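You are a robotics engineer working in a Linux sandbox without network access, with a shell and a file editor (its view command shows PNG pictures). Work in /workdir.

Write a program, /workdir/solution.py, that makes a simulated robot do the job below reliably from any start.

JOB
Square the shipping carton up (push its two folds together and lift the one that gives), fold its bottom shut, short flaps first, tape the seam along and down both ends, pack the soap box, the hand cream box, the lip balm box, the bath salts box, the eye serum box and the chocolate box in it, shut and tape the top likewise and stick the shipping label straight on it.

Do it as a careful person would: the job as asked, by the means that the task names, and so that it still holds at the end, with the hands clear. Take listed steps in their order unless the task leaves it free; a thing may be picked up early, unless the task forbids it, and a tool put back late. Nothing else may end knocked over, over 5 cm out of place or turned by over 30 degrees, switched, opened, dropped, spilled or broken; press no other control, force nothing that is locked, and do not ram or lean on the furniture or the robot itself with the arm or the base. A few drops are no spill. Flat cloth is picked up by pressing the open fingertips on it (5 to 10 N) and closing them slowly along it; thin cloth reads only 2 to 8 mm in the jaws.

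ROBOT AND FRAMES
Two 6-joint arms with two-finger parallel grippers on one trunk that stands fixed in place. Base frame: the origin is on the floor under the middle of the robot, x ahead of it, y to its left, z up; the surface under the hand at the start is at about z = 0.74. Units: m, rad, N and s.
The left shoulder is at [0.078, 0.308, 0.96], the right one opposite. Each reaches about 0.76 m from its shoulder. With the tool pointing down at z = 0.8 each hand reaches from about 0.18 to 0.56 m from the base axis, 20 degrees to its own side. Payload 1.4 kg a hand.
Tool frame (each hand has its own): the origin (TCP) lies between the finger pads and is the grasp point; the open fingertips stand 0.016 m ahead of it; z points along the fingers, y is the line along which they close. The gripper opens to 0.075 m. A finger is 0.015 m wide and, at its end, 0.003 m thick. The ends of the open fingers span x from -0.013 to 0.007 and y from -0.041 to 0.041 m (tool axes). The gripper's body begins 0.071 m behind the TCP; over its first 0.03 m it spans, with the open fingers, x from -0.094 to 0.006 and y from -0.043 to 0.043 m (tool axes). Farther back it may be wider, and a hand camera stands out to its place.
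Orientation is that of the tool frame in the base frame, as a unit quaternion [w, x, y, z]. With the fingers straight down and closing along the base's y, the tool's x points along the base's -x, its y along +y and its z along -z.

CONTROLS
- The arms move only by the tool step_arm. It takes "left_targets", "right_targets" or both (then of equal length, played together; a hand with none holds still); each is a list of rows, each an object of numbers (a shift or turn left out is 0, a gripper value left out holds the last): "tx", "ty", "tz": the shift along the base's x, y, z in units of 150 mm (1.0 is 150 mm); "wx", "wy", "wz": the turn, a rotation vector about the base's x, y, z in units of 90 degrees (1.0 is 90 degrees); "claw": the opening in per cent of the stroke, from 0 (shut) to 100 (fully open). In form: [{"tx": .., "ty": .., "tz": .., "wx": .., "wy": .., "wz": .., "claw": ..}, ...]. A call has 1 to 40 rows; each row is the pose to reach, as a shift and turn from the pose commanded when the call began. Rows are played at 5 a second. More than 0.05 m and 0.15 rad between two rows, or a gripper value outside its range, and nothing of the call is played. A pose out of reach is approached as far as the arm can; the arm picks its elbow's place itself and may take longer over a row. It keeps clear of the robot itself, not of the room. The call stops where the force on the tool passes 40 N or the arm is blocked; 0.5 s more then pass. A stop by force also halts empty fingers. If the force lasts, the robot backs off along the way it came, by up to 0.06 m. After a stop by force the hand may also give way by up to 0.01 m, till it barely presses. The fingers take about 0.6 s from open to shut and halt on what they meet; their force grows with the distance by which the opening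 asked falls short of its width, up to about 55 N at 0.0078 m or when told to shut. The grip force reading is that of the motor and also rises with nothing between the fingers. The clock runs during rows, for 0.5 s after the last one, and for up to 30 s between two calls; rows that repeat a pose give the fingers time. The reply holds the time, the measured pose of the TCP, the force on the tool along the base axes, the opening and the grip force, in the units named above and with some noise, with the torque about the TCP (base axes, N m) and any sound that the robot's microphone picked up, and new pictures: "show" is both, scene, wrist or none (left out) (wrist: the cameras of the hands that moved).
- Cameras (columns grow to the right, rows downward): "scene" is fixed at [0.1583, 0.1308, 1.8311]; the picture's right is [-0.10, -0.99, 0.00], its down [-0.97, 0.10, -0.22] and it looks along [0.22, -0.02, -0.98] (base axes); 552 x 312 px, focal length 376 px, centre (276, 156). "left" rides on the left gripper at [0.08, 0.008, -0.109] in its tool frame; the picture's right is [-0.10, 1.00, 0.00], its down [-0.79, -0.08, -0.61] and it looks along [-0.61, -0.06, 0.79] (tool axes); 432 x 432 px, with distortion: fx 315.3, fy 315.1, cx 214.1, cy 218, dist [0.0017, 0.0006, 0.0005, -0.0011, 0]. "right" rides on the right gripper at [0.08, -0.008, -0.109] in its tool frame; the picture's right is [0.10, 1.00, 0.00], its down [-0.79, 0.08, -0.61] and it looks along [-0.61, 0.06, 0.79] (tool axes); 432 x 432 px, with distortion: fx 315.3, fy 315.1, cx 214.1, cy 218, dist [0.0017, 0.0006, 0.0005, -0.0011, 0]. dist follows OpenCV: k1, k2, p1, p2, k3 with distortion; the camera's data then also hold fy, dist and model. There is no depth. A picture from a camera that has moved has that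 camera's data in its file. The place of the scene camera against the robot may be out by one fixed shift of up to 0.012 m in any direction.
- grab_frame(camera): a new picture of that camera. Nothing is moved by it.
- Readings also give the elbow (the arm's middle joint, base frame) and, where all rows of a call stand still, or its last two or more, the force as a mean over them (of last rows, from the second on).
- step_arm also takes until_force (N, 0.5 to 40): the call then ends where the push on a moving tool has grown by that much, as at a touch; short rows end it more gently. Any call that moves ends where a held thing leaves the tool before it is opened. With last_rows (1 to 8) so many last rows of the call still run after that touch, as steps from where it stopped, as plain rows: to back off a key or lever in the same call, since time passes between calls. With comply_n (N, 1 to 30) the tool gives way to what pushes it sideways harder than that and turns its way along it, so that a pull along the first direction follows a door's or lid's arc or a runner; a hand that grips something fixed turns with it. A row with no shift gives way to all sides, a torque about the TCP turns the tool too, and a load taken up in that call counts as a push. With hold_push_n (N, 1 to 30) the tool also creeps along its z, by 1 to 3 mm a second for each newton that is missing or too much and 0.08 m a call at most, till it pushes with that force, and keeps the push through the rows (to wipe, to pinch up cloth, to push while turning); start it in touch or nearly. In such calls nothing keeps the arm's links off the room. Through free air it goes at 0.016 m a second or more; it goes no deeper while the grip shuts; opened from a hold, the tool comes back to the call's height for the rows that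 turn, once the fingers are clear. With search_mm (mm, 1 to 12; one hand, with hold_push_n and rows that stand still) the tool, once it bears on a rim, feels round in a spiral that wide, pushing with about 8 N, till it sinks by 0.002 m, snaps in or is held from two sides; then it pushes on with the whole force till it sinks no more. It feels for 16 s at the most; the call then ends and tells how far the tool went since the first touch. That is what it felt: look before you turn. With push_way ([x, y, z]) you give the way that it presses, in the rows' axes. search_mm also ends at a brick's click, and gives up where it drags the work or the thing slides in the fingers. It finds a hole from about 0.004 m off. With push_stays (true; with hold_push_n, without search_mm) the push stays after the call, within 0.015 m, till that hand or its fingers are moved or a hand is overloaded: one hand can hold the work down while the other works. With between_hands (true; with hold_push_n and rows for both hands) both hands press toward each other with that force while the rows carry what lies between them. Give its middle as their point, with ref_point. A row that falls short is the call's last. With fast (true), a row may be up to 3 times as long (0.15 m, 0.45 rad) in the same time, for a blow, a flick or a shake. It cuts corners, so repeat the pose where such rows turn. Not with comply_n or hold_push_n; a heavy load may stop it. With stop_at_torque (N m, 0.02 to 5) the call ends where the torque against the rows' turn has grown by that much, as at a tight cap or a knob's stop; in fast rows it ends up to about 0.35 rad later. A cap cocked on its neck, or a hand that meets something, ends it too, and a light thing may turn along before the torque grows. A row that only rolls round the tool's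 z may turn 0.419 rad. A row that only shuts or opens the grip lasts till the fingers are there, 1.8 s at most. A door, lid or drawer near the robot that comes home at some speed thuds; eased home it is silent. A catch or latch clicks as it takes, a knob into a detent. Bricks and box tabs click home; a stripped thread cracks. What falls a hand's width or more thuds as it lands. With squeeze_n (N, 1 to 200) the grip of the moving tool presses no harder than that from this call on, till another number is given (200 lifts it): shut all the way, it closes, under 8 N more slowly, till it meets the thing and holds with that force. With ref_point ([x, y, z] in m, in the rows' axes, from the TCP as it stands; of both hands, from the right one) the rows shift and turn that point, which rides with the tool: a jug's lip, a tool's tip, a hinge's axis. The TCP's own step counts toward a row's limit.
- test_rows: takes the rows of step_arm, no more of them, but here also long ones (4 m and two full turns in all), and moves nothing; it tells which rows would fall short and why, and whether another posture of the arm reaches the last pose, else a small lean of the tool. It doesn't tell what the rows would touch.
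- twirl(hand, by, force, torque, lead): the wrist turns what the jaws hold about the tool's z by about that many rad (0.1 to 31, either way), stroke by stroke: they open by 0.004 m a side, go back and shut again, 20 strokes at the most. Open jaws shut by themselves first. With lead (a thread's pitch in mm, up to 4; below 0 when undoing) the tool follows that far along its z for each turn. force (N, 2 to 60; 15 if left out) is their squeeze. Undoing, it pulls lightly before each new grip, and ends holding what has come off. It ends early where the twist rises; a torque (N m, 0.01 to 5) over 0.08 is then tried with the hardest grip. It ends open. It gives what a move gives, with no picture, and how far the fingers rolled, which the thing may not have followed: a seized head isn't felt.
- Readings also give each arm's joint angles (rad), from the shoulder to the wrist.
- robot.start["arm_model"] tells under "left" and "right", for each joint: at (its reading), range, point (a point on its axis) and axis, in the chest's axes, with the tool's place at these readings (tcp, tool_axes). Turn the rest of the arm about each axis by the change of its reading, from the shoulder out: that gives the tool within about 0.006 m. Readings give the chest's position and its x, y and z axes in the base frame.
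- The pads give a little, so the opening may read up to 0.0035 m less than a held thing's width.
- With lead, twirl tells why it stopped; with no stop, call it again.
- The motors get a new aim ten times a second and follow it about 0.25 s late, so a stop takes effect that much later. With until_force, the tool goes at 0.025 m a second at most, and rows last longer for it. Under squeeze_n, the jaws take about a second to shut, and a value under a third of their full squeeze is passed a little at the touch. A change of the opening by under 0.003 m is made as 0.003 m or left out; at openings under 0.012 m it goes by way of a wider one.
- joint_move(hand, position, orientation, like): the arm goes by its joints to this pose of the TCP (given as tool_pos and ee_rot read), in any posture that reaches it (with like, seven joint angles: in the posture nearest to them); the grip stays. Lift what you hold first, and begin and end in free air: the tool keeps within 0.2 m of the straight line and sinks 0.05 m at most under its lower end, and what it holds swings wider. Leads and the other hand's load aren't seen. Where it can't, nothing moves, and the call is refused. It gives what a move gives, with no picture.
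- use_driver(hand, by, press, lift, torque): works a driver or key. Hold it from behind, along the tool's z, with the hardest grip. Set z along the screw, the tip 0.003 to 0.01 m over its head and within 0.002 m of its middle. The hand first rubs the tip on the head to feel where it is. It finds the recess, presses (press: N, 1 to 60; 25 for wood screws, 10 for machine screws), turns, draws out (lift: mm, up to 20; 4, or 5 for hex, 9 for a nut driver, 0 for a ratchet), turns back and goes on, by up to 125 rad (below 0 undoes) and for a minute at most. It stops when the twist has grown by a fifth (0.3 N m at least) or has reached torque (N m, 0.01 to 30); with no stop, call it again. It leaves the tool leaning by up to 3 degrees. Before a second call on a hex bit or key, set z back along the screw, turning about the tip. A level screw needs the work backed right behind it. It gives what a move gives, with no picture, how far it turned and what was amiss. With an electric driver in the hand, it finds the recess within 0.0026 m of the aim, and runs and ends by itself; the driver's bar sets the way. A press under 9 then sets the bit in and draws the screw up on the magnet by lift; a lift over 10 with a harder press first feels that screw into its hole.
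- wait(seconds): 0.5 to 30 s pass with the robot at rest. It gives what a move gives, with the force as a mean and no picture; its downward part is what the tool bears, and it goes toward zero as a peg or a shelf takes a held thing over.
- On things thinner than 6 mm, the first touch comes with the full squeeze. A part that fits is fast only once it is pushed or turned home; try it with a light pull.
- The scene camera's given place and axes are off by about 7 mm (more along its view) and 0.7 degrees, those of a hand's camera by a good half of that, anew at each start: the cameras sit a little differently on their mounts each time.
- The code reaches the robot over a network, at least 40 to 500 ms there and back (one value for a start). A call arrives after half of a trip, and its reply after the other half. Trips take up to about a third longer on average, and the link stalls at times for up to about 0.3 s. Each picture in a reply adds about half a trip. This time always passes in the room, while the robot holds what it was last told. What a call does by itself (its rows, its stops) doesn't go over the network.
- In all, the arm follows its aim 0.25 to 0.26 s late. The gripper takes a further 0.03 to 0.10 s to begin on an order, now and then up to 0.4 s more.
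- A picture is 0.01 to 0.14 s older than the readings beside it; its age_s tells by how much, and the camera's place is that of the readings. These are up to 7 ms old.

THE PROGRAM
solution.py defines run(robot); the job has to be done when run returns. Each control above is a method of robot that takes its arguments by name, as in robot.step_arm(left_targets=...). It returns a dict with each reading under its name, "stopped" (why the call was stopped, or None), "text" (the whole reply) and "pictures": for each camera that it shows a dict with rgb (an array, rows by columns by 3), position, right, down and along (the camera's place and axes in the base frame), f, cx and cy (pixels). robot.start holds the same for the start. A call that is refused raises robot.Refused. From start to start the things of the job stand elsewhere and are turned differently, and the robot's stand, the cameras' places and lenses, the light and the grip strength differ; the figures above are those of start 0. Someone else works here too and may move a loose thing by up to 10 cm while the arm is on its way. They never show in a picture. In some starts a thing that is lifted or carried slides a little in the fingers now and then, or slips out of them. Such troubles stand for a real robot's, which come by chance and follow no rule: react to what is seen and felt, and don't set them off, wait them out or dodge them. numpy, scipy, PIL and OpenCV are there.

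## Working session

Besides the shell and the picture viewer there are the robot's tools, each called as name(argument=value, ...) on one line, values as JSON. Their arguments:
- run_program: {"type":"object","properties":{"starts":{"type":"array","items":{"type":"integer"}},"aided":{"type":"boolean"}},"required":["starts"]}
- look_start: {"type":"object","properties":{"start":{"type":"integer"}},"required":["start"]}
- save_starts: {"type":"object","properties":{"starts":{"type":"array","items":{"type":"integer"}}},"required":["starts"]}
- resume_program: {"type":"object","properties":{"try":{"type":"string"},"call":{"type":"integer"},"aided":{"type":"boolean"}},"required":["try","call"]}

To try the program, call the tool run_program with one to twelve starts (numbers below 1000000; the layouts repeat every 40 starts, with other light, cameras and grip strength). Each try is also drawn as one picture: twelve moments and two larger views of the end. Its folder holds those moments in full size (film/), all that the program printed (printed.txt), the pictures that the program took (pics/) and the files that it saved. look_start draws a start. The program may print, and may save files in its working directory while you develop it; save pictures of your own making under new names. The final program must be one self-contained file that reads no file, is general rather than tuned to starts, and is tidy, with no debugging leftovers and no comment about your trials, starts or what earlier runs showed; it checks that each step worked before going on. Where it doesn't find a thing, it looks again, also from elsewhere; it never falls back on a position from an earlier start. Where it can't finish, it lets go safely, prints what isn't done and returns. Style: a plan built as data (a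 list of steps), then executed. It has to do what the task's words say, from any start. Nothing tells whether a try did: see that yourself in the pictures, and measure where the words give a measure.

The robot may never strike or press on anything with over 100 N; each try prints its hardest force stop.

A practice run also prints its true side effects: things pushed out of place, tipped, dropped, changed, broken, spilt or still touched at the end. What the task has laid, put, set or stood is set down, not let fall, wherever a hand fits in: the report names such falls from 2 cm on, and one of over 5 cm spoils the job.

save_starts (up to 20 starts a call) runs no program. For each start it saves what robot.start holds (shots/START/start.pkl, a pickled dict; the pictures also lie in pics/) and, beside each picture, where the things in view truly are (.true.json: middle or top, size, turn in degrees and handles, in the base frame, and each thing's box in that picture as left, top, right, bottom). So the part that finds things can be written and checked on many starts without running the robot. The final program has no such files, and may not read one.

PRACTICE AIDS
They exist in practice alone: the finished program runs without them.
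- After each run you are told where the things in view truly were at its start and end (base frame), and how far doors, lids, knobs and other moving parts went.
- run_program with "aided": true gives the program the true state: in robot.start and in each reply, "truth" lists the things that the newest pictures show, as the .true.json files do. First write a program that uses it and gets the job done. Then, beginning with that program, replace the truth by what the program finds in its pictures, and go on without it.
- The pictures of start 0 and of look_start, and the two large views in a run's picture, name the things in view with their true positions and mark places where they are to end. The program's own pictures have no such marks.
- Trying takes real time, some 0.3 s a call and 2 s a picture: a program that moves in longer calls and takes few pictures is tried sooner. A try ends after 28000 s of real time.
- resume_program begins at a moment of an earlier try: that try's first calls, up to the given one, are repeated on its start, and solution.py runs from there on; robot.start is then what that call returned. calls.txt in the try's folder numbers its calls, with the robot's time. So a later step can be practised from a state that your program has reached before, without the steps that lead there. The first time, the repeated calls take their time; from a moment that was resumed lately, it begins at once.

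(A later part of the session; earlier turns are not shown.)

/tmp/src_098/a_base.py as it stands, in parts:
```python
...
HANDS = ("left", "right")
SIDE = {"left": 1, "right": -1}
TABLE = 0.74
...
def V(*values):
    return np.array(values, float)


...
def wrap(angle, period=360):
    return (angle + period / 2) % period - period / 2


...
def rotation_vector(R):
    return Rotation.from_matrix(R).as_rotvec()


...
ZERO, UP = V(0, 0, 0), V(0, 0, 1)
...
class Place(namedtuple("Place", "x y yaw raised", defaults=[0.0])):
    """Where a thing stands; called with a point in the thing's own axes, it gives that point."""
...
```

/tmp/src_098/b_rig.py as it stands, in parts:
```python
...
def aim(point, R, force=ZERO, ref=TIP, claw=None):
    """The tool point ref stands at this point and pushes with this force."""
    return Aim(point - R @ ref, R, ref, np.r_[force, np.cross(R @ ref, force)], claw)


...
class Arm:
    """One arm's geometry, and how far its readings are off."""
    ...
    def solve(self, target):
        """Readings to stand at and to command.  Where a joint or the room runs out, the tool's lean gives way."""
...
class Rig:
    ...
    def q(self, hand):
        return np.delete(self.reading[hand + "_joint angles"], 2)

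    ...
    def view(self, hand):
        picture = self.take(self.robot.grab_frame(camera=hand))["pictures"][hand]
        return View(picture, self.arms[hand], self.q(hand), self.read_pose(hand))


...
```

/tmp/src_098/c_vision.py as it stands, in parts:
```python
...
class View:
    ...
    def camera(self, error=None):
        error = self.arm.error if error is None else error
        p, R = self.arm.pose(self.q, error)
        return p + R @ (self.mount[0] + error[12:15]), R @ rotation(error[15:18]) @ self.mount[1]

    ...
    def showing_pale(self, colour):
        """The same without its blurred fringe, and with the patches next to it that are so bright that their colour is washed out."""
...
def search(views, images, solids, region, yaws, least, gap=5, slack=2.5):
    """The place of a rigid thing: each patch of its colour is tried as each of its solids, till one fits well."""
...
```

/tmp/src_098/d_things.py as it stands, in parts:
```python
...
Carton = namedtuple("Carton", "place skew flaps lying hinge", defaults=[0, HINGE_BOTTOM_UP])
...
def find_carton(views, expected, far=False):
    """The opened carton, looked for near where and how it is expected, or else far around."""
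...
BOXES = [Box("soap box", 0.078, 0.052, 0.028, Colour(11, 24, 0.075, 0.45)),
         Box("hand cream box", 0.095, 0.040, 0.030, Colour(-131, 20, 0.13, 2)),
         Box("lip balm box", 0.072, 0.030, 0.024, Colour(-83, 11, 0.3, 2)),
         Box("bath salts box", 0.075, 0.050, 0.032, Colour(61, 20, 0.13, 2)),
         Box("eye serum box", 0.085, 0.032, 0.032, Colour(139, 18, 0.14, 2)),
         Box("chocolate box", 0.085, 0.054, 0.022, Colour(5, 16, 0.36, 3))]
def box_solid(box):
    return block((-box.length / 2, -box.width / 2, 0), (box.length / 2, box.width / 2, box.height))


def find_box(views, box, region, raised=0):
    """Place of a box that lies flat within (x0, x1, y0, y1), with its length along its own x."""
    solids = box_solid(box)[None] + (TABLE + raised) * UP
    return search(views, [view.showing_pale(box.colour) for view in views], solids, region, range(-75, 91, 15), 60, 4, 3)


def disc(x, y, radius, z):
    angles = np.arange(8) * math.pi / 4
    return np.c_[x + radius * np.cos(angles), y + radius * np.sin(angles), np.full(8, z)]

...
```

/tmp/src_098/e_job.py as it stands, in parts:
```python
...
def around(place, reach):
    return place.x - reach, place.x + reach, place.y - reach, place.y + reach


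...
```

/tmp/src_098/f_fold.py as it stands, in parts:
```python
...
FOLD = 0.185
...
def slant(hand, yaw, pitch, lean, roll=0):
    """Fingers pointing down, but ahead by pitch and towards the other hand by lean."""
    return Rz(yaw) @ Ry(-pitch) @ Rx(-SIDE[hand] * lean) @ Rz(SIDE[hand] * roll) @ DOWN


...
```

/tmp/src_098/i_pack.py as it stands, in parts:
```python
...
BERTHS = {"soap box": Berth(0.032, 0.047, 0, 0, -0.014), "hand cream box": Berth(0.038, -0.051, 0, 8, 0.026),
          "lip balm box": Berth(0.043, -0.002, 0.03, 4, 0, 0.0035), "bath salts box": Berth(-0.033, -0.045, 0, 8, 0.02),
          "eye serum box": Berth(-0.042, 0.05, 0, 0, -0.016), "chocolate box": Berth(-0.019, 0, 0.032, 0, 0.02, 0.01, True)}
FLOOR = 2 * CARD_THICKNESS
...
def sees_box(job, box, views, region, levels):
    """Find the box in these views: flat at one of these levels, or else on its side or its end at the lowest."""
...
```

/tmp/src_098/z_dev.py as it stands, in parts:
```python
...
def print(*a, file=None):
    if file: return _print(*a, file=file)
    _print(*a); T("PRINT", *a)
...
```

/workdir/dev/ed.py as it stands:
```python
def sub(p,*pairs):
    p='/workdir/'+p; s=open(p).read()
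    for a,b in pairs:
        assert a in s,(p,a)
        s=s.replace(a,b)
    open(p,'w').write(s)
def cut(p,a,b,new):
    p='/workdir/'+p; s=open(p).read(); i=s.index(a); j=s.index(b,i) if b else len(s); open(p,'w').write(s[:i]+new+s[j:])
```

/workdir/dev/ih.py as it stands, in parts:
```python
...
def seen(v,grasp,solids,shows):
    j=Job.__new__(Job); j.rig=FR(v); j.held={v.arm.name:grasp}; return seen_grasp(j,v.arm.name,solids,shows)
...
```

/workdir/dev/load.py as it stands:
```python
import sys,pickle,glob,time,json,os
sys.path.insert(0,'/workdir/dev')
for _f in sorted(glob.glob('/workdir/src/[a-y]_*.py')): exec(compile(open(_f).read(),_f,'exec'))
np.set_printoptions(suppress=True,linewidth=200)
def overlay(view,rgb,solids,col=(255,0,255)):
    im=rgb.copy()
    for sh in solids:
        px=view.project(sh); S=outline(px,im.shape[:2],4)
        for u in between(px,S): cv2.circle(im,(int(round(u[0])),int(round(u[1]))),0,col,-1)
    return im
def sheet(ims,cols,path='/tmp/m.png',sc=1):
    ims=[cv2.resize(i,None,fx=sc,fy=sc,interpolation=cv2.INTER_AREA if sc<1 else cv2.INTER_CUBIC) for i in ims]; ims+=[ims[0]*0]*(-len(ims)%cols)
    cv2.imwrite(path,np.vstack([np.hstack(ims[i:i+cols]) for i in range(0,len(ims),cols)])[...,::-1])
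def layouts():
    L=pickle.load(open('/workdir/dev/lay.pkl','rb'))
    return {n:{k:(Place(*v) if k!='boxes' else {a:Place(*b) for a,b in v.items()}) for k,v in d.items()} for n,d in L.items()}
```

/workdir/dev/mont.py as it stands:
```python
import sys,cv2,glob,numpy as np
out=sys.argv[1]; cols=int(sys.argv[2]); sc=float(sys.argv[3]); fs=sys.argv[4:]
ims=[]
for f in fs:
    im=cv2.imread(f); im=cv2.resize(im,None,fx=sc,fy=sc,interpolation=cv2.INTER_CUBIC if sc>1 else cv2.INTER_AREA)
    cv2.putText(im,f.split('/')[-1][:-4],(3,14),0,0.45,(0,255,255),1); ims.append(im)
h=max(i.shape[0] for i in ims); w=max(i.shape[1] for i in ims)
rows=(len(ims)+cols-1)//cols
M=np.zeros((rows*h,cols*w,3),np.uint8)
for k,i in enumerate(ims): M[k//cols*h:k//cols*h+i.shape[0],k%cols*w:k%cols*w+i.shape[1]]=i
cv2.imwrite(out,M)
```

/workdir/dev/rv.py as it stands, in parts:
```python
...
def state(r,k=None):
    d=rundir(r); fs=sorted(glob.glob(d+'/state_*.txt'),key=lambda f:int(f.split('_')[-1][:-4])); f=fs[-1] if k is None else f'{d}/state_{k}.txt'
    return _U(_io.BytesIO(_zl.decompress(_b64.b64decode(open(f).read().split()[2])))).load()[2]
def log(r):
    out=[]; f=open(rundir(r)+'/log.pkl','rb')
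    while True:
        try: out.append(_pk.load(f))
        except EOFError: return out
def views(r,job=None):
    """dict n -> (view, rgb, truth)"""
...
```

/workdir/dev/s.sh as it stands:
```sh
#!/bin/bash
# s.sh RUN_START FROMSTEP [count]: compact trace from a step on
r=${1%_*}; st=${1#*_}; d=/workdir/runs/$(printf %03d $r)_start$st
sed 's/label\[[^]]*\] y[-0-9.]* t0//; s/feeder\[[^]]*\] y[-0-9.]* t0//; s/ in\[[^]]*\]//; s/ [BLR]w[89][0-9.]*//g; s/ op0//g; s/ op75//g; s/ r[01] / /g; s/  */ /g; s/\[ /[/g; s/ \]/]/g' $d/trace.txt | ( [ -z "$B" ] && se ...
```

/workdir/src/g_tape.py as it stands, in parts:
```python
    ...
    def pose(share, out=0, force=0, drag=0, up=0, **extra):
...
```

View /tmp/m.png

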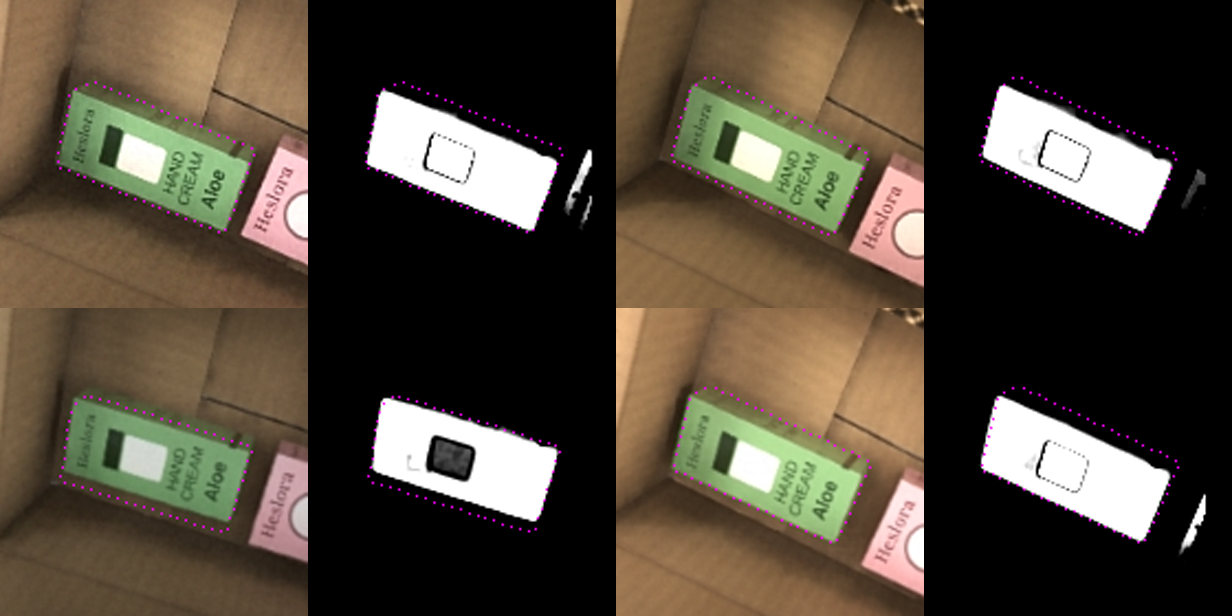

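```bash
cd /workdir; python3 - <<'E'
exec(open('dev/ed.py').read())
sub('src/d_things.py',('''    """Place of a box that lies flat within (x0, x1, y0, y1), with its length along its own x."""
    solids = box_solid(box)[None] + (TABLE + raised) * UP
    return search(views, [view.showing_pale(box.colour) for view in views], solids, region, range(-75, 91, 15), 60, 4, 3)
''','''    """Place of a box that lies flat within (x0, x1, y0, y1), with its length along its own x.

    In the carton its sides may take on the colour of the card, so that only its top shows.
    """
    images, whole = [view.showing_pale(box.colour) for view in views], box_solid(box)[None] + (TABLE + raised) * UP
    shapes = [whole] + [np.maximum(whole, V(-1, -1, whole[..., 2].max() - 0.001))] * bool(raised)
    return max((search(views, images, solids, region, range(-75, 91, 15), 60, 4, 3) for solids in shapes), key=lambda fit: fit.share)
'''))
E
cat > dev/inside.py <<'E'
"""test sees_box on all recorded views into the carton"""
exec(open('/workdir/dev/rv.py').read())
for run in sys.argv[1:]:
    job=state(run); vs=views(run,job); seen=set()
    for n,v in vs.items():
        ins=next((t for t in v.truth or [] if t['name']=='shipping carton inside'),None)
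        if not ins or v.arm.name!='left' or ins['top'][2]>0.76: continue
        cam=v.camera()[0]
        if math.dist(cam[:2],ins['top'][:2])>0.12 or abs(cam[2]-1.14)>0.03: continue
        for t in v.truth:
            b=next((b for b in BOXES if b.name in t['name'] and 'centre' in t),None)
            if not b or math.dist(t['centre'][:2],ins['top'][:2])>0.1 or (b.name,tuple(t['centre'])) in seen: continue
            seen.add((b.name,tuple(t['centre'])))
            levels = sorted({FLOOR + level for level in (0, BERTHS[b.name].level or 0.03)}, reverse=BERTHS[b.name].level > 0)
            job.boxes={o.name:Place(*ins['top'][:2],0) if o!=b else job.boxes[b.name] for o in BOXES}; job.shapes.pop(b.name,0); t0=time.time()
            ok=sees_box(job,b,[v],around(Place(*ins['top'][:2],0),0.11),levels); p=job.boxes[b.name]; s=job.shapes.get(b.name)
            print(run,n,b.name,ok,s and ('flat' if s==b else 'side' if s.length==b.length else 'end'),'err',((V(p.x,p.y)-t['centre'][:2])*1000).round(0),f'z {TABLE+p.raised+(s.height/2 if s else 0):.3f} true {t["centre"][2]} tilt {t["tilt"]} dyaw {wrap(p.yaw-t["yaw"]-90,180):.0f} {time.time()-t0:.1f}s')
E
python3 dev/inside.py 98_41 98_45 98_46 98_48 98_52 98_63 97_53 97_99 97_84
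```

```text
98_41 290 soap box True flat err [-5. -1.] z 0.761 true 0.761 tilt 90 dyaw 1 0.0s
98_41 322 hand cream box True flat err [-6. -1.] z 0.762 true 0.762 tilt 90 dyaw 0 0.0s
98_41 336 soap box True flat err [-4. -1.] z 0.761 true 0.761 tilt 90 dyaw -1 0.0s
98_41 336 hand cream box True flat err [-7. -1.] z 0.762 true 0.762 tilt 90 dyaw 1 0.0s
98_41 342 soap box True flat err [-4. -1.] z 0.761 true 0.761 tilt 90 dyaw -1 0.0s
98_41 342 hand cream box True flat err [-8. -1.] z 0.762 true 0.762 tilt 90 dyaw 0 0.0s
98_41 354 soap box True flat err [-8. -3.] z 0.761 true 0.761 tilt 90 dyaw -2 0.0s
98_41 354 hand cream box True flat err [-7. -1.] z 0.762 true 0.762 tilt 90 dyaw 0 0.0s
98_41 360 soap box True flat err [-7. -3.] z 0.761 true 0.761 tilt 90 dyaw 1 0.0s
98_41 360 hand cream box True flat err [-8. -2.] z 0.762 true 0.762 tilt 90 dyaw 0 0.0s
98_41 368 soap box True flat err [-6. -2.] z 0.761 true 0.761 tilt 90 dyaw -2 0.0s
98_41 368 hand cream box True flat err [-6. -1.] z 0.762 true 0.762 tilt 90 dyaw 0 0.0s
98_41 380 soap box True flat err [-9. -3.] z 0.761 true 0.761 tilt 90 dyaw -2 0.0s
98_41 380 hand cream box True flat err [-7. -2.] z 0.762 true 0.762 tilt 90 dyaw 0 0.0s
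98_41 386 soap box True flat err [-6. -4.] z 0.761 true 0.761 tilt 90 dyaw -2 0.0s
98_41 386 hand cream box True flat err [-6. -2.] z 0.762 true 0.762 tilt 90 dyaw -0 0.0s
98_45 408 soap box True flat err [2. 0.] z 0.761 true 0.761 tilt 90 dyaw -3 0.0s
98_45 426 hand cream box True flat err [-1.  1.] z 0.762 true 0.762 tilt 90 dyaw 1 0.0s
98_45 440 soap box True flat err [-0.  1.] z 0.761 true 0.761 tilt 90 dyaw -2 0.0s
98_45 440 hand cream box True flat err [-2.  1.] z 0.762 true 0.762 tilt 90 dyaw 1 0.0s
98_45 446 soap box True flat err [-0.  0.] z 0.761 true 0.761 tilt 90 dyaw -2 0.0s
98_45 446 hand cream box True flat err [-2.  1.] z 0.762 true 0.762 tilt 90 dyaw 1 0.0s
98_45 458 soap box True flat err [-2. -1.] z 0.761 true 0.761 tilt 90 dyaw 1 0.1s
98_45 458 hand cream box True flat err [-2.  1.] z 0.762 true 0.762 tilt 90 dyaw 1 0.0s
98_45 464 soap box True flat err [-1.  1.] z 0.761 true 0.761 tilt 90 dyaw 1 0.0s
98_45 464 hand cream box True flat err [-1.  1.] z 0.762 true 0.762 tilt 90 dyaw 0 0.0s
98_45 470 soap box True flat err [0. 1.] z 0.761 true 0.761 tilt 90 dyaw -4 0.0s
98_45 470 hand cream box True flat err [-3.  1.] z 0.762 true 0.762 tilt 90 dyaw 0 0.0s
98_45 482 soap box True flat err [-1. -1.] z 0.761 true 0.761 tilt 90 dyaw 2 0.1s
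98_45 482 hand cream box True flat err [-2.  0.] z 0.762 true 0.762 tilt 90 dyaw 0 0.0s
98_45 488 soap box True flat err [-1.  1.] z 0.761 true 0.761 tilt 90 dyaw 1 0.0s
98_45 488 hand cream box True flat err [-2.  0.] z 0.762 true 0.762 tilt 90 dyaw 1 0.0s
98_45 494 soap box True flat err [-1.  0.] z 0.761 true 0.761 tilt 90 dyaw 1 0.1s
98_45 494 hand cream box True flat err [-2.  1.] z 0.762 true 0.762 tilt 90 dyaw 1 0.0s
98_46 224 soap box True flat err [-0. -0.] z 0.761 true 0.761 tilt 90 dyaw -0 0.0s
98_46 243 soap box True flat err [2. 0.] z 0.761 true 0.761 tilt 90 dyaw -2 0.0s
98_46 243 hand cream box True flat err [-2.  0.] z 0.762 true 0.762 tilt 90 dyaw 0 0.0s
98_46 257 soap box True flat err [ 1. -0.] z 0.761 true 0.761 tilt 90 dyaw -2 0.0s
98_46 257 hand cream box True flat err [-3.  0.] z 0.762 true 0.762 tilt 90 dyaw 0 0.0s
98_46 263 soap box True flat err [-1. -1.] z 0.761 true 0.761 tilt 90 dyaw 0 0.1s
98_46 263 hand cream box True flat err [-1. -0.] z 0.762 true 0.762 tilt 90 dyaw 0 0.0s
98_46 275 soap box True flat err [-3. -1.] z 0.761 true 0.761 tilt 90 dyaw -2 0.0s
98_46 275 hand cream box True flat err [-1. -0.] z 0.762 true 0.762 tilt 90 dyaw 0 0.0s
98_46 281 soap box True flat err [2. 1.] z 0.761 true 0.761 tilt 90 dyaw -2 0.0s
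98_46 281 hand cream box True flat err [-2.  1.] z 0.762 true 0.762 tilt 90 dyaw 1 0.0s
98_46 287 soap box True flat err [-0. -2.] z 0.761 true 0.761 tilt 90 dyaw -0 0.1s
98_46 287 hand cream box True flat err [-0. -1.] z 0.762 true 0.762 tilt 90 dyaw 1 0.0s
98_46 299 soap box True flat err [-3. -0.] z 0.761 true 0.761 tilt 90 dyaw -3 0.0s
98_46 299 hand cream box True flat err [-1.  0.] z 0.762 true 0.762 tilt 90 dyaw 0 0.0s
98_46 305 soap box True flat err [2. 2.] z 0.761 true 0.761 tilt 90 dyaw -2 0.0s
98_46 305 hand cream box True flat err [-1.  1.] z 0.762 true 0.762 tilt 90 dyaw 1 0.0s
98_46 311 soap box True flat err [1. 1.] z 0.761 true 0.761 tilt 90 dyaw -1 0.0s
98_46 311 hand cream box True flat err [-1.  1.] z 0.762 true 0.762 tilt 90 dyaw 0 0.0s
98_48 222 soap box True flat err [-0. -1.] z 0.761 true 0.761 tilt 90 dyaw -1 0.0s
98_48 239 hand cream box True flat err [-2. -1.] z 0.762 true 0.762 tilt 90 dyaw 1 0.0s
98_48 253 soap box True flat err [-3. -1.] z 0.761 true 0.761 tilt 90 dyaw 1 0.0s
98_48 253 hand cream box True flat err [-4. -1.] z 0.762 true 0.762 tilt 90 dyaw 0 0.0s
98_48 259 soap box True flat err [-1. -1.] z 0.761 true 0.761 tilt 90 dyaw -0 0.0s
98_48 259 hand cream box True flat err [-3. -1.] z 0.762 true 0.762 tilt 90 dyaw 1 0.0s
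98_48 271 soap box True flat err [-0. -1.] z 0.761 true 0.761 tilt 90 dyaw -1 0.0s
98_48 271 hand cream box True flat err [-3. -1.] z 0.762 true 0.762 tilt 90 dyaw 1 0.0s
98_48 277 soap box True flat err [-3. -2.] z 0.761 true 0.761 tilt 90 dyaw 1 0.1s
98_48 277 hand cream box True flat err [-4. -2.] z 0.762 true 0.762 tilt 90 dyaw 0 0.0s
98_48 283 soap box True flat err [-2. -2.] z 0.761 true 0.761 tilt 90 dyaw -0 0.0s
98_48 283 hand cream box True flat err [-1. -2.] z 0.762 true 0.762 tilt 90 dyaw 1 0.0s
98_48 295 soap box True flat err [-2. -2.] z 0.761 true 0.761 tilt 90 dyaw -1 0.0s
98_48 295 hand cream box True flat err [-2. -1.] z 0.762 true 0.762 tilt 90 dyaw 1 0.0s
98_48 301 hand cream box True flat err [-3. -2.] z 0.762 true 0.762 tilt 90 dyaw -0 0.0s
98_48 307 soap box True flat err [-2. -2.] z 0.761 true 0.761 tilt 90 dyaw 0 0.0s
98_48 307 hand cream box True flat err [-3. -1.] z 0.762 true 0.762 tilt 90 dyaw 0 0.0s
98_52 266 soap box True flat err [-2. -0.] z 0.761 true 0.761 tilt 90 dyaw 0 0.0s
98_52 299 hand cream box True flat err [-3.  0.] z 0.762 true 0.762 tilt 90 dyaw 1 0.0s
98_52 313 soap box True flat err [-2. -1.] z 0.761 true 0.761 tilt 90 dyaw 0 0.0s
98_52 313 hand cream box True flat err [-4. -0.] z 0.762 true 0.762 tilt 90 dyaw -0 0.0s
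98_52 319 soap box True flat err [-2. -1.] z 0.761 true 0.761 tilt 90 dyaw -1 0.0s
98_52 319 hand cream box True flat err [-3.  0.] z 0.762 true 0.762 tilt 90 dyaw 0 0.0s
98_52 331 soap box True flat err [-2. -1.] z 0.761 true 0.761 tilt 90 dyaw 1 0.0s
98_52 331 hand cream box True flat err [-2.  0.] z 0.762 true 0.762 tilt 90 dyaw -0 0.0s
98_52 337 soap box True flat err [-2. -1.] z 0.761 true 0.761 tilt 90 dyaw -0 0.0s
98_52 337 hand cream box True flat err [-3.  0.] z 0.762 true 0.762 tilt 90 dyaw 0 0.0s
98_52 343 soap box True flat err [-1. -1.] z 0.761 true 0.761 tilt 90 dyaw 0 0.0s
98_52 343 hand cream box True flat err [-3. -1.] z 0.762 true 0.762 tilt 90 dyaw 1 0.0s
98_52 355 soap box True flat err [-3. -0.] z 0.761 true 0.761 tilt 90 dyaw 0 0.0s
98_52 355 hand cream box True flat err [-3.  1.] z 0.762 true 0.762 tilt 90 dyaw 0 0.0s
98_52 361 soap box True flat err [-3. -1.] z 0.761 true 0.761 tilt 90 dyaw 0 0.1s
98_52 361 hand cream box True flat err [-4. -0.] z 0.762 true 0.762 tilt 90 dyaw 0 0.0s
98_52 367 soap box True flat err [-3. -0.] z 0.761 true 0.761 tilt 90 dyaw -0 0.0s
98_52 367 hand cream box True flat err [-3.  1.] z 0.762 true 0.762 tilt 90 dyaw -0 0.0s
98_63 264 soap box True flat err [1. 0.] z 0.761 true 0.761 tilt 90 dyaw -1 0.0s
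98_63 282 hand cream box True flat err [-1. -1.] z 0.762 true 0.762 tilt 90 dyaw 0 0.0s
98_63 296 soap box True flat err [-0. -1.] z 0.761 true 0.761 tilt 90 dyaw -2 0.0s
98_63 296 hand cream box True flat err [-3. -2.] z 0.762 true 0.762 tilt 90 dyaw 0 0.0s
98_63 302 soap box True flat err [-0. -0.] z 0.761 true 0.761 tilt 90 dyaw 0 0.1s
98_63 302 hand cream box True flat err [-1. -1.] z 0.762 true 0.762 tilt 90 dyaw 0 0.0s
98_63 314 soap box True flat err [ 1. -1.] z 0.761 true 0.761 tilt 90 dyaw -0 0.1s
98_63 314 hand cream box True flat err [-1. -0.] z 0.762 true 0.762 tilt 90 dyaw -0 0.0s
98_63 320 soap box True flat err [-0. -1.] z 0.761 true 0.761 tilt 90 dyaw 0 0.1s
98_63 320 hand cream box True flat err [-1. -1.] z 0.762 true 0.762 tilt 90 dyaw 0 0.0s
98_63 326 soap box True flat err [1. 0.] z 0.761 true 0.761 tilt 90 dyaw 0 0.0s
98_63 326 hand cream box True flat err [-0. -0.] z 0.762 true 0.762 tilt 90 dyaw -0 0.0s
98_63 338 soap box True flat err [-2. -0.] z 0.761 true 0.761 tilt 90 dyaw -0 0.0s
98_63 338 hand cream box True flat err [-2. -0.] z 0.762 true 0.762 tilt 90 dyaw -0 0.0s
98_63 350 soap box True flat err [-1. -1.] z 0.761 true 0.761 tilt 90 dyaw -2 0.0s
98_63 350 hand cream box True flat err [-1. -1.] z 0.762 true 0.762 tilt 90 dyaw -0 0.0sTraceback (most recent call last):
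  File "/workdir/dev/inside.py", line 15, in <module>
    job.boxes={o.name:Place(*ins['top'][:2],0) if o!=b else job.boxes[b.name] for o in BOXES}; job.shapes.pop(b.name,0); t0=time.time()
                                                                                               ^^^^^^^^^^
AttributeError: 'Job' object has no attribute 'shapes'
```

```bash
cd /workdir; sed -i 's/job=state(run); vs=/job=state(run); job.shapes={}; job.boxes={b.name:Place(0,0,0) for b in BOXES}; vs=/' dev/inside.py; python3 dev/inside.py 97_53 97_99 2>&1 | cut -c4-110 | grep -v "soap box True flat\|cream box True flat" | head -24; for s in 41 48; do bash dev/s.sh 98_$s 12 14 | cut -c1-150; done
```

```text
53 262 lip balm box True flat err [-2.  1.] z 0.789 true 0.789 tilt 87 dyaw 1 0.3s
53 280 lip balm box True flat err [-2.  1.] z 0.789 true 0.789 tilt 87 dyaw 0 0.3s
53 280 bath salts box True flat err [-1. -0.] z 0.763 true 0.763 tilt 90 dyaw 0 0.0s
53 311 eye serum box True flat err [ 0. -1.] z 0.763 true 0.763 tilt 90 dyaw -1 0.0s
==== 12 turn the carton over
[238] t=633 | l [0.278 0.139 1.104] e[1 -1 -1] F[0 -1 2] | r [0.274 -0.096 1.102] e[0 1 0] F[0 1 2] 
[239] left t=633 C[0.499, 0.037, 0.864] y102 t90
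[240] right t=633 C[0.499, 0.037, 0.864] y102 t90
[241] t=638 | l [0.39 0.192 0.924] e[1 -2 4] F[-1 -0 2] op50 | r [0.46 -0.147 0.92] e[-1 1 0] F[1 -1 -0] 
[242] t=645 | l [0.398 0.175 0.82] e[-0 -2 1] F[-1 -0 1] op50 | r [0.426 -0.092 0.816] e[-1 -0 -2] F[-1 0 -0] 
[244] t=656 | l [0.39 0.174 0.813] e[1 -1 2] F[2 1 -1] op50 | r [0.435 -0.09 0.811] e[-0 0 -0] F[-0 0 -1] 
[245] t=657 | l [0.381 0.223 0.929] e[1 -2 -1] F[4 0 0] op50 | r [0.445 -0.137 0.928] e[0 2 -2] F[-3 0 -0] 
[246] t=663 | l [0.267 0.161 1.032] e[1 1 -1] F[1 -1 2] | r [0.263 -0.077 1.027] e[1 1 0] F[-1 -1 -1] 
[247] left t=663 C[0.328, 0.025, 0.79] y98 t90 Bt-0.7 Ft1.2 Lt-0 Rt0.1
[248] right t=663 C[0.328, 0.025, 0.79] y98 t90 Bt-0.7 Ft1.2 Lt-0 Rt0.1
==== 13 spread the short top flaps
[249] t=668 | l [0.391 0.116 0.951] e[-2 -0 1] F[-0 -1 -1] | r [0.416 -0.045 0.951] e[-1 -1 1] F[-1 -0 -0] 
[250] t=672 | l [0.379 0.192 0.817] e[-3 -1 -3] F[-1 2 4] | r [0.428 -0.119 0.818] e[0 2 -1] F[-3 -0 4] 
==== 12 turn the carton over
[187] t=566 | l [0.286 0.206 1.115] e[1 1 -0] F[-0 1 -0] op74 | r [0.269 -0.031 1.098] e[1 -1 -1] F[1 1 1] 
[188] left t=566 C[0.496, 0.105, 0.864] y101 t90
[189] right t=566 C[0.496, 0.105, 0.864] y101 t90
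[190] t=571 | l [0.389 0.266 0.922] e[2 -0 2] F[-0 -0 1] op50 | r [0.449 -0.078 0.92] e[-2 -0 -0] F[-1 0 1] 
[191] t=579 | l [0.397 0.226 0.817] e[-1 -2 -1] r3 F[1 0 -1] op50 GIVE3 | r [0.427 -0.039 0.815] e[0 0 -4] F[1 0 -2] 
[193] t=589 | l [0.39 0.225 0.812] e[1 -1 1] F[2 -0 -2] op50 | r [0.436 -0.039 0.808] e[-0 -0 -3] F[-1 -1 0] 
[194] t=591 | l [0.381 0.274 0.929] e[1 -1 -1] F[4 1 1] op50 | r [0.444 -0.089 0.925] e[-1 -2 -5] F[-3 -1 -2] 
[195] t=595 | l [0.278 0.206 1.042] e[0 -1 0] F[1 0 0] op74 | r [0.261 -0.028 1.024] e[1 1 -1] F[2 -1 -2] 
[196] left t=595 C[0.333, 0.075, 0.79] y98 t90 Bt-0.8 Ft1.3 Lt0 Rt-0
[197] right t=595 C[0.333, 0.075, 0.79] y98 t90 Bt-0.8 Ft1.3 Lt0 Rt-0
==== 13 spread the short top flaps
[198] t=600 | l [0.392 0.171 0.95] e[-4 0 -0] F[2 0 0] | r [0.42 0.01 0.952] e[1 -0 2] F[-4 -3 -2] 
[199] t=605 | l [0.383 0.246 0.817] e[-1 -2 -2] F[-0 1 3] | r [0.428 -0.064 0.817] e[-3 3 -2] F[2 0 3] 
```

```bash
cd /workdir; for s in 41 55 57; do grep -B9 -A12 "not between" runs/098_start$s/trace.txt | sed -E 's/ (soap|hand|lip|bath|chocolate|label|feeder|gun|C|in)\[[^]]*\]( y[-0-9.]* t[0-9]*)?//g; s/ [FLRB][btw][-0-9.]+//g; s/  */ /g' | grep -E "left t|\| l.* op[0-6]|fit|PRINT" | cut -c1-130 | head -11; echo; done
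```

```text
[29] left t=55 eye[0.484, 0.289, 0.756] y-50.0 t90
 fit [ 0.486 0.289 39.601] share 1.00 n 77
[30] t=58 | l [0.5 0.3 0.768] e[2 0 3] r0 F[-1 0 0] op52 
[31] t=59 | l [0.497 0.3 0.764] e[1 1 2] r0 F[-1 1 0] op52 
[32] t=60 | l [0.496 0.3 0.764] e[-1 1 1] r0 F[-0 0 0] op52 
[33] t=63 | l [0.496 0.299 0.762] e[-1 1 -0] r0 F[-2 0 0] op0 
[34] t=65 | l [0.497 0.299 0.763] e[-0 1 0] r0 F[-0 -0 0] op52 
PRINT clear the spot to work at: the eye serum box is not between the fingers
[36] t=70 | l [0.523 0.301 1.019] e[26 1 -2] r15 F[5 0 0] op64 GIVE10 | r [ 0.431 -0.331 1.082] e[ 1 0 -4] r6 F[ 0 -0 -0] op75 GIV
[39] left t=77 eye[0.404, 0.254, 0.756] y-52.0 t90
 fit [ 0.404 0.253 38.194] share 1.00 n 16

[62] t=112 | l [0.297 0.295 0.818] e[-0 2 -2] r0 F[-1 -0 -1] op46 GIVE2 
[64] left t=117 eye[0.524, 0.17, 0.756] y-84.0 t90
 fit [0.525 0.168 6.155] share 1.00 n 72
[65] t=120 | l [0.526 0.169 0.771] e[1 1 6] r0 F[ 4 -1 -1] op52 GIVE5 
[66] t=121 | l [0.524 0.168 0.762] e[0 1 3] r0 F[1 0 0] op52 
[67] t=122 | l [0.524 0.168 0.764] e[-1 1 1] r0 F[-2 1 0] op52 
[68] t=126 | l [0.523 0.168 0.761] e[-2 1 -2] r0 F[ 1 0 -1] op0 
[69] t=127 | l [0.524 0.168 0.764] e[-0 1 2] r0 F[-2 1 -0] op52 
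PRINT clear the spot to work at: the eye serum box is not between the fingers
[71] t=132 | l [0.519 0.168 1.015] e[-5 -0 -6] r19 F[-1 0 -1] op64 GIVE20 | r [ 0.29 -0.525 1.068] e[ 1 -1 -2] r8 F[-0 0 -0] op75 
[74] left t=140 eye[0.479, 0.225, 0.756] y-87.0 t90

[56] t=100 | l [0.388 0.431 0.764] e[ 2 -0 4] r0 F[-0 0 1] op46 
[57] t=101 | l [0.378 0.429 0.817] e[-4 -1 -4] r1 F[ 2 0 -2] op46 
[59] left t=104 eye[0.644, 0.183, 0.756] y-75.0 t90
 fit [ 0.645 0.183 15.106] share 1.00 n 68
[60] t=108 | l [0.624 0.176 0.767] e[-1 -1 2] r0 F[-4 1 -0] op52 
[61] t=109 | l [0.626 0.177 0.766] e[-0 -1 3] r0 F[ 4 -1 -0] op52 
[62] t=112 | l [0.626 0.177 0.764] e[ 0 -1 1] r0 F[-1 1 1] op0 
[63] t=114 | l [0.624 0.178 0.761] e[-2 -1 -2] r0 F[-1 -0 -1] op52 
PRINT clear the spot to work at: the eye serum box is not between the fingers
[65] t=119 | l [0.607 0.175 1.019] e[ 0 2 -2] r12 F[-5 2 -1] op64 GIVE12 | r [ 0.321 -0.173 1.071] e[ 1 -0 -3] r9 F[ 0 0 -2] op75 
[68] left t=127 eye[0.621, 0.252, 0.756] y-68.0 t90
```

```bash
cd /workdir; grep -m3 "arms" runs/098_start66/trace.txt; sed 's/label\[[^]]*\] y[-0-9.]* t0//; s/feeder\[[^]]*\] y[-0-9.]* t0//; s/ in\[[^]]*\]//; s/ op0//g; s/ op75//g; s/ r[01] / /g; s/  */ /g; s/ [FLRB][bt][-0-9.]\+//g' runs/098_start66/trace.txt | sed -E 's/ (soap|hand|lip|bath|eye|chocolate|gun)\[[^]]*\] y[-0-9.]* t[0-9]*//g' | grep -v "^ fit" | awk '$1=="====" && $2==3 {on=1} on' | cut -c1-230 | head -20; python3 dev/mont.py /tmp/m.png 3 0.6 runs/098_start66/film/0[2-7]*.png; ls runs/098_start66/film
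```

```text
==== 0 calibrate the arms
    arms [  0.392   0.146 -27.993] share 0.99 n 1343 [ 0.1  0.2 -0.2 -2.4 -0.  -1.7] [-0.1  0.5 -0.2 -1.1  0.7 -0.9]
==== 3 square the carton up
[34] t=90 | l [0.488 0.32 0.854] e[-1 1 4] r5 F[ 2 -1 0] GIVE5 | r [ 0.303 -0.031 0.851] e[-0 -1 1] F[-1 -2 0] 
[35] t=93 | l [0.49 0.32 0.741] e[ 1 0 11] F[-4 -1 2] GIVE3 | r [ 0.304 -0.029 0.738] e[1 1 8] r15 F[-0 -1 6] GIVE15 
[36] t=96 | l [0.479 0.307 0.741] e[-5 -2 1] r2 F[3 4 5] | r [ 0.31 -0.019 0.739] e[2 2 0] r13 F[-1 -3 1] GIVE15 
[37] t=102 | l [0.466 0.274 0.791] e[ 6 10 -7] r3 F[ 7 11 -2] GIVE4 | r [ 0.352 -0.064 0.825] e[-18 -14 -13] r5 F[-1 -6 0] GIVE13 
[38] NOTE ['stopped in row 14 (left hand): the force on the tool passed its limit at 40 N (the readings are from after the stop); the commanded pose is ']
[38] t=106 | l [0.48 0.193 0.883] e[50 46 -6] r16 F[-2 -0 -0] | r [ 0.415 -0.057 0.846] e[-15 -48 -41] r14 F[ 1 -0 0] stopped in row 14 (left hand): the force on the tool passed its limit at 40 N (the readings are from after the s
PRINT square the carton up: the move was stopped: stopped in row 14 (left hand): the force on the tool passed its limit at 40 N (the readings are from after the stop); the commanded pose is now the measured one
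==== None withdraw
[40] t=111 | l [0.463 0.226 1.023] e[1 0 2] F[-2 -1 -1] op12 | r [ 0.408 -0.087 1.016] e[-2 -0 -5] F[-1 -1 -2] op12 
[41] t=114 | l [0.182 0.218 1.07 ] e[ 4 -1 2] F[0 0 1] | r [ 0.181 -0.22 1.065] e[-0 2 -2] F[ 3 -0 1] 
[44] t=120 | l [0.289 0.207 1.112] e[-1 -0 -3] F[-0 -0 -0] | r [ 0.274 -0.029 1.099] e[-1 -3 -2] F[ 0 -2 -2] 
[45] left t=120 C[0.444, 0.104, 0.742] y-104 t0 Bw112.1 Lw67.9
[46] right t=120 C[0.444, 0.104, 0.742] y-104 t0 Bw112.1 Lw67.9 Rw67.9
[47] t=124 | l [0.359 0.233 1.076] e[-0 -1 1] F[-2 -1 -2] | r [ 0.354 -0.049 1.079] e[-1 -0 1] F[-3 -1 -2] 
[48] left t=124 C[0.444, 0.104, 0.742] y-104 t0 Bw112.1 Lw67.9 Rw67.9
[49] right t=124 C[0.444, 0.104, 0.742] y-104 t0 Bw112.1 Lw67.9
[50] t=128 | l [0.255 0.26 1.156] e[ 3 -1 0] F[1 1 0] | r [ 0.248 -0.083 1.161] e[-0 3 -1] F[1 1 1] 
[51] left t=128 C[0.444, 0.104, 0.742] y-104 t0 Bw112.1 Lw67.9
[52] right t=128 C[0.444, 0.104, 0.742] y-104 t0 Bw112.1 Lw67.9 Rw67.9
00_0s.png
01_17s.png
02_43s.png
03_66s.png
04_90s.png
05_108s.png
06_135s.png
07_165s.png
08_194s.png
09_232s.png
10_276s.png
11_311s.png
```

View /tmp/m.png

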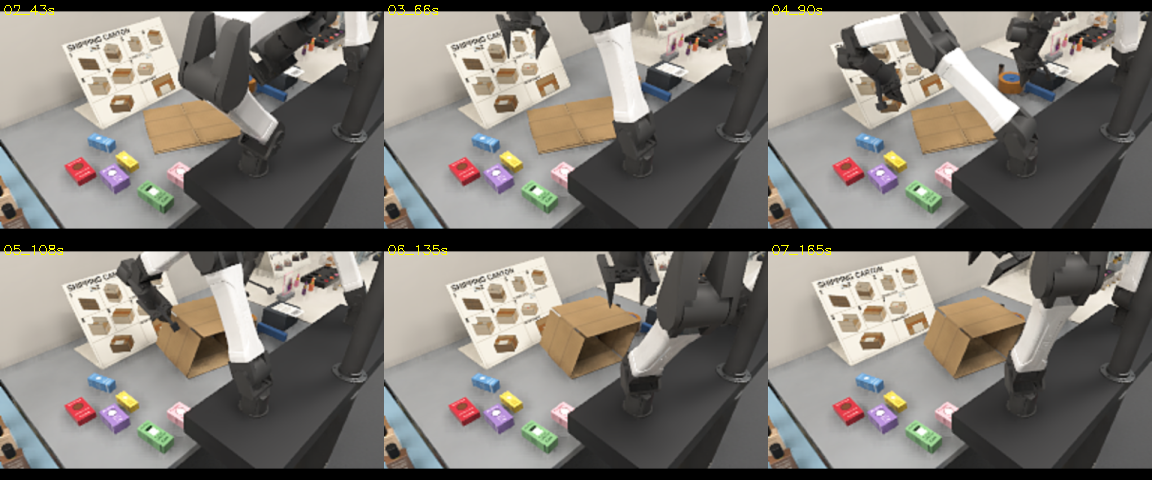

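```bash
cd /workdir; cat > /tmp/a.py <<'E'
exec(open('/workdir/dev/rv.py').read())
for e in log('98_66'):
    if 34<=e['n']<=39: print(e['n'],e['t'],np.delete(e['left_joint angles'],2),e['left_contact_force'],'|',np.delete(e['right_joint angles'],2),e['right_contact_force'])
    if e['n']==38: print(e['text'][:700])
L=layouts(); A={h:Arm(h) for h in HANDS}
out=[]
for n,d in L.items():
    flat=d['flat']; grip = np.clip(0.31 - min(flat(0, FOLD)[0], flat(0, -FOLD)[0]), -0.015, 0.025)
    start = {"left": slant("left", flat.yaw, 15, 35), "right": slant("right", flat.yaw, 20, 6)}
    s=f'{n}:({flat.x:.2f},{flat.y:.2f},{flat.yaw:.0f})'; bad=False
    for h in HANDS:
        t=aim(flat(grip, SIDE[h] * (FOLD + 0.002), 0.74), start[h]); q=A[h].solve(t)[0]; g=np.degrees(np.linalg.norm(rotation_vector(A[h].pose(q)[1]@t.R.T)))
        s+=f' {h[0]} q3={q[2]:.2f} g{g:.0f}'; bad|=q[2]<0.9 or g>4
    if bad: out.append(s)
print('\n'.join(out))
E
python3 /tmp/a.py
```

```text
34 89.7 [-0.23   1.049  0.777  1.524  0.958 -0.794] [2.4, -0.6, 0.0] | [0.859 0.281 1.95  0.74  1.864 1.319] [-1.0, -2.0, 0.4]
35 93.1 [-0.225  1.337  0.688  1.421  0.956 -0.846] [-3.6, -0.8, 2.1] | [0.766 0.667 1.868 0.602 1.674 1.239] [-0.3, -1.4, 5.8]
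36 95.5 [-0.209  1.288  0.799  1.381  0.942 -0.829] [3.1, 4.4, 4.6] | [0.784 0.674 1.847 0.588 1.691 1.26 ] [-0.9, -3.4, 1.4]
37 102.1 [-0.169  0.967  1.222  1.122  0.899 -0.562] [6.6, 10.8, -2.5] | [0.557 0.295 2.096 0.391 1.511 0.817] [-0.8, -6.2, 0.3]
38 106.2 [-0.003  0.504  1.651  0.637  0.956  0.052] [-1.9, -0.1, -0.5] | [0.349 0.565 1.688 0.604 1.068 0.45 ] [0.9, -0.4, 0.1]
t: 106.2
left_tool_pos: [0.4753, 0.2035, 0.8951]
left_ee_rot: [0.158, 0.026, 0.94, -0.302]
left_contact_force: [-1.9, -0.1, -0.5]
left_torque: [-0.09, -0.01, 0.02]
left_opening: 0.0
left_grip_force: 41.5
left_joint angles: [-0.003, 0.504, 0.0, 1.651, 0.637, 0.956, 0.052]
left_elbow: [0.2069, 0.3, 1.191]
right_tool_pos: [0.4123, -0.0686, 0.8618]
right_ee_rot: [0.03, 0.014, 0.959, 0.28]
right_contact_force: [0.9, -0.4, 0.1]
right_torque: [0.1, 0.07, 0.0]
right_opening: 0.0
right_grip_force: 41.2
right_joint angles: [0.349, 0.565, 0.0, 1.688, 0.604, 1.068, 0.45]
right_elbow: [0.212, -0.2449, 1.183]
left joints allow a turn about the tool's z of: [2.094, -2.094]
right joints allow a turn about t
39 108.1 [-0.005  0.504  1.651  0.639  0.956  0.054] [-1.6, -0.2, -0.4] | [0.349 0.569 1.688 0.606 1.068 0.454] [-1.7, -0.4, 0.7]
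0:(0.38,0.10,15) l q3=2.35 g11 r q3=1.91 g0
2:(0.36,-0.01,-26) l q3=1.38 g0 r q3=2.30 g17
4:(0.43,0.12,-31) l q3=0.50 g1 r q3=1.97 g5
9:(0.49,0.07,-18) l q3=0.84 g0 r q3=1.95 g0
10:(0.35,-0.17,-39) l q3=0.50 g4 r q3=2.26 g35
14:(0.39,0.10,-33) l q3=0.63 g0 r q3=2.04 g12
18:(0.54,0.16,-12) l q3=0.50 g5 r q3=1.31 g0
20:(0.34,-0.01,18) l q3=2.41 g19 r q3=2.05 g0
22:(0.35,0.13,5) l q3=2.23 g7 r q3=2.12 g0
24:(0.39,0.06,-37) l q3=0.50 g3 r q3=2.13 g13
25:(0.41,0.04,-19) l q3=1.54 g0 r q3=2.28 g5
26:(0.38,0.14,-28) l q3=1.01 g0 r q3=1.90 g14
28:(0.35,0.18,-15) l q3=1.59 g0 r q3=1.81 g14
29:(0.54,0.09,20) l q3=1.99 g0 r q3=0.59 g0
33:(0.41,0.01,-22) l q3=1.43 g0 r q3=2.32 g7
34:(0.37,-0.02,14) l q3=2.42 g15 r q3=2.18 g0
35:(0.42,0.10,-26) l q3=1.06 g0 r q3=2.07 g7
36:(0.37,0.14,-31) l q3=0.91 g0 r q3=1.85 g18
37:(0.38,0.00,-37) l q3=0.54 g0 r q3=2.22 g20
38:(0.50,0.12,27) l q3=2.36 g0 r q3=0.75 g0
```

```bash
cd /workdir; cat > /tmp/a.py <<'E'
exec(open('/workdir/dev/rv.py').read())
job=state('98_66'); vs=views('98_66',job)
for ns in ((45,46),(45,46,48,49)):
  for skew in (0,20,40,60):
    for far in (False,True):
        t0=time.time(); f=find_carton([vs[n] for n in ns],Carton(Place(0.425,0.095,0),skew,(0,0,0,0),1),far); print(len(ns),skew,far,f.x.round(3),round(f.share,2),f.count,f'{time.time()-t0:.1f}')
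E
python3 /tmp/a.py; grep -A6 "^\[46\]" runs/098_start66/trace.txt | grep fit | cut -c1-120; grep PRINT runs/098_start66/trace.txt | cut -c1-120
```

```text
2 0 False [  0.438   0.081 -13.687 -11.485  -0.349   0.316  -3.301  -2.668] 0.6 180 0.1
2 0 True [  0.438   0.081 -13.687 -11.485  -0.349   0.316  -3.301  -2.668] 0.6 180 0.1
2 20 False [  0.44    0.09  -13.541  22.642   0.046   2.243   0.018  -2.598] 0.36 99 0.1
2 20 True [  0.444   0.096  87.63   20.543 -11.537  -0.65   -4.51    0.957] 0.21 63 0.1
2 40 False [  0.452   0.138 -13.698  36.551   0.021  -4.008  -0.044  -4.527] 0.49 121 0.0
2 40 True [ 0.475  0.062 75.754 42.814 -2.491  0.     3.436  0.   ] 0.33 88 0.1
2 60 False [  0.445   0.107 -13.842  61.077  -0.32    0.     -0.008  -4.528] 0.24 62 0.0
2 60 True [ 0.487  0.094 82.004 58.708 -7.785  0.     0.134  1.031] 0.4 85 0.1
4 0 False [  0.438   0.081 -13.689 -11.405  -0.59   -0.444   8.291  -4.249] 0.56 318 0.1
4 0 True [  0.438   0.081 -13.689 -11.405  -0.59   -0.444   8.291  -4.249] 0.56 318 0.1
4 20 False [  0.439   0.087 -13.655  23.674   0.197  -1.771   3.916  -2.166] 0.3 168 0.1
4 20 True [  0.439   0.087 -13.655  23.674   0.197  -1.771   3.916  -2.166] 0.3 168 0.1
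4 40 False [  0.441   0.042 -15.908  44.737   2.331  -1.884   3.488   0.32 ] 0.22 111 0.1
4 40 True [  0.464   0.055  75.718  36.977   3.028   0.    -11.65    0.   ] 0.43 227 0.1
4 60 False [  0.453   0.06  -30.746  58.324  -2.214  -0.412   6.561  -2.652] 0.17 85 0.1
4 60 True [ 0.484  0.093 80.8   58.361 -1.274 -0.053  0.951  4.103] 0.35 151 0.1
    fit [  0.438   0.081 -13.687 -11.485  -0.349   0.316  -3.301  -2.668] share 0.60 n 180
    fit [  0.438   0.081 -13.687 -11.485  -0.349   0.316  -3.301  -2.668] share 0.60 n 180
    fit [  0.438   0.081 -13.689 -11.405  -0.59   -0.444   8.291  -4.249] share 0.56 n 318
PRINT square the carton up: the move was stopped: stopped in row 14 (left hand): the force on the tool passed its limit 
PRINT withdraw: the carton does not stand as it should
PRINT square the carton up: a finger did not get down to the table
PRINT withdraw: the carton does not stand as it should
PRINT square the carton up: the carton does not stand as it should
PRINT withdraw: the carton does not stand as it should
PRINT square the carton up: a finger did not get down to the table
PRINT withdraw: the carton does not stand as it should
PRINT FAILED square the carton up
```

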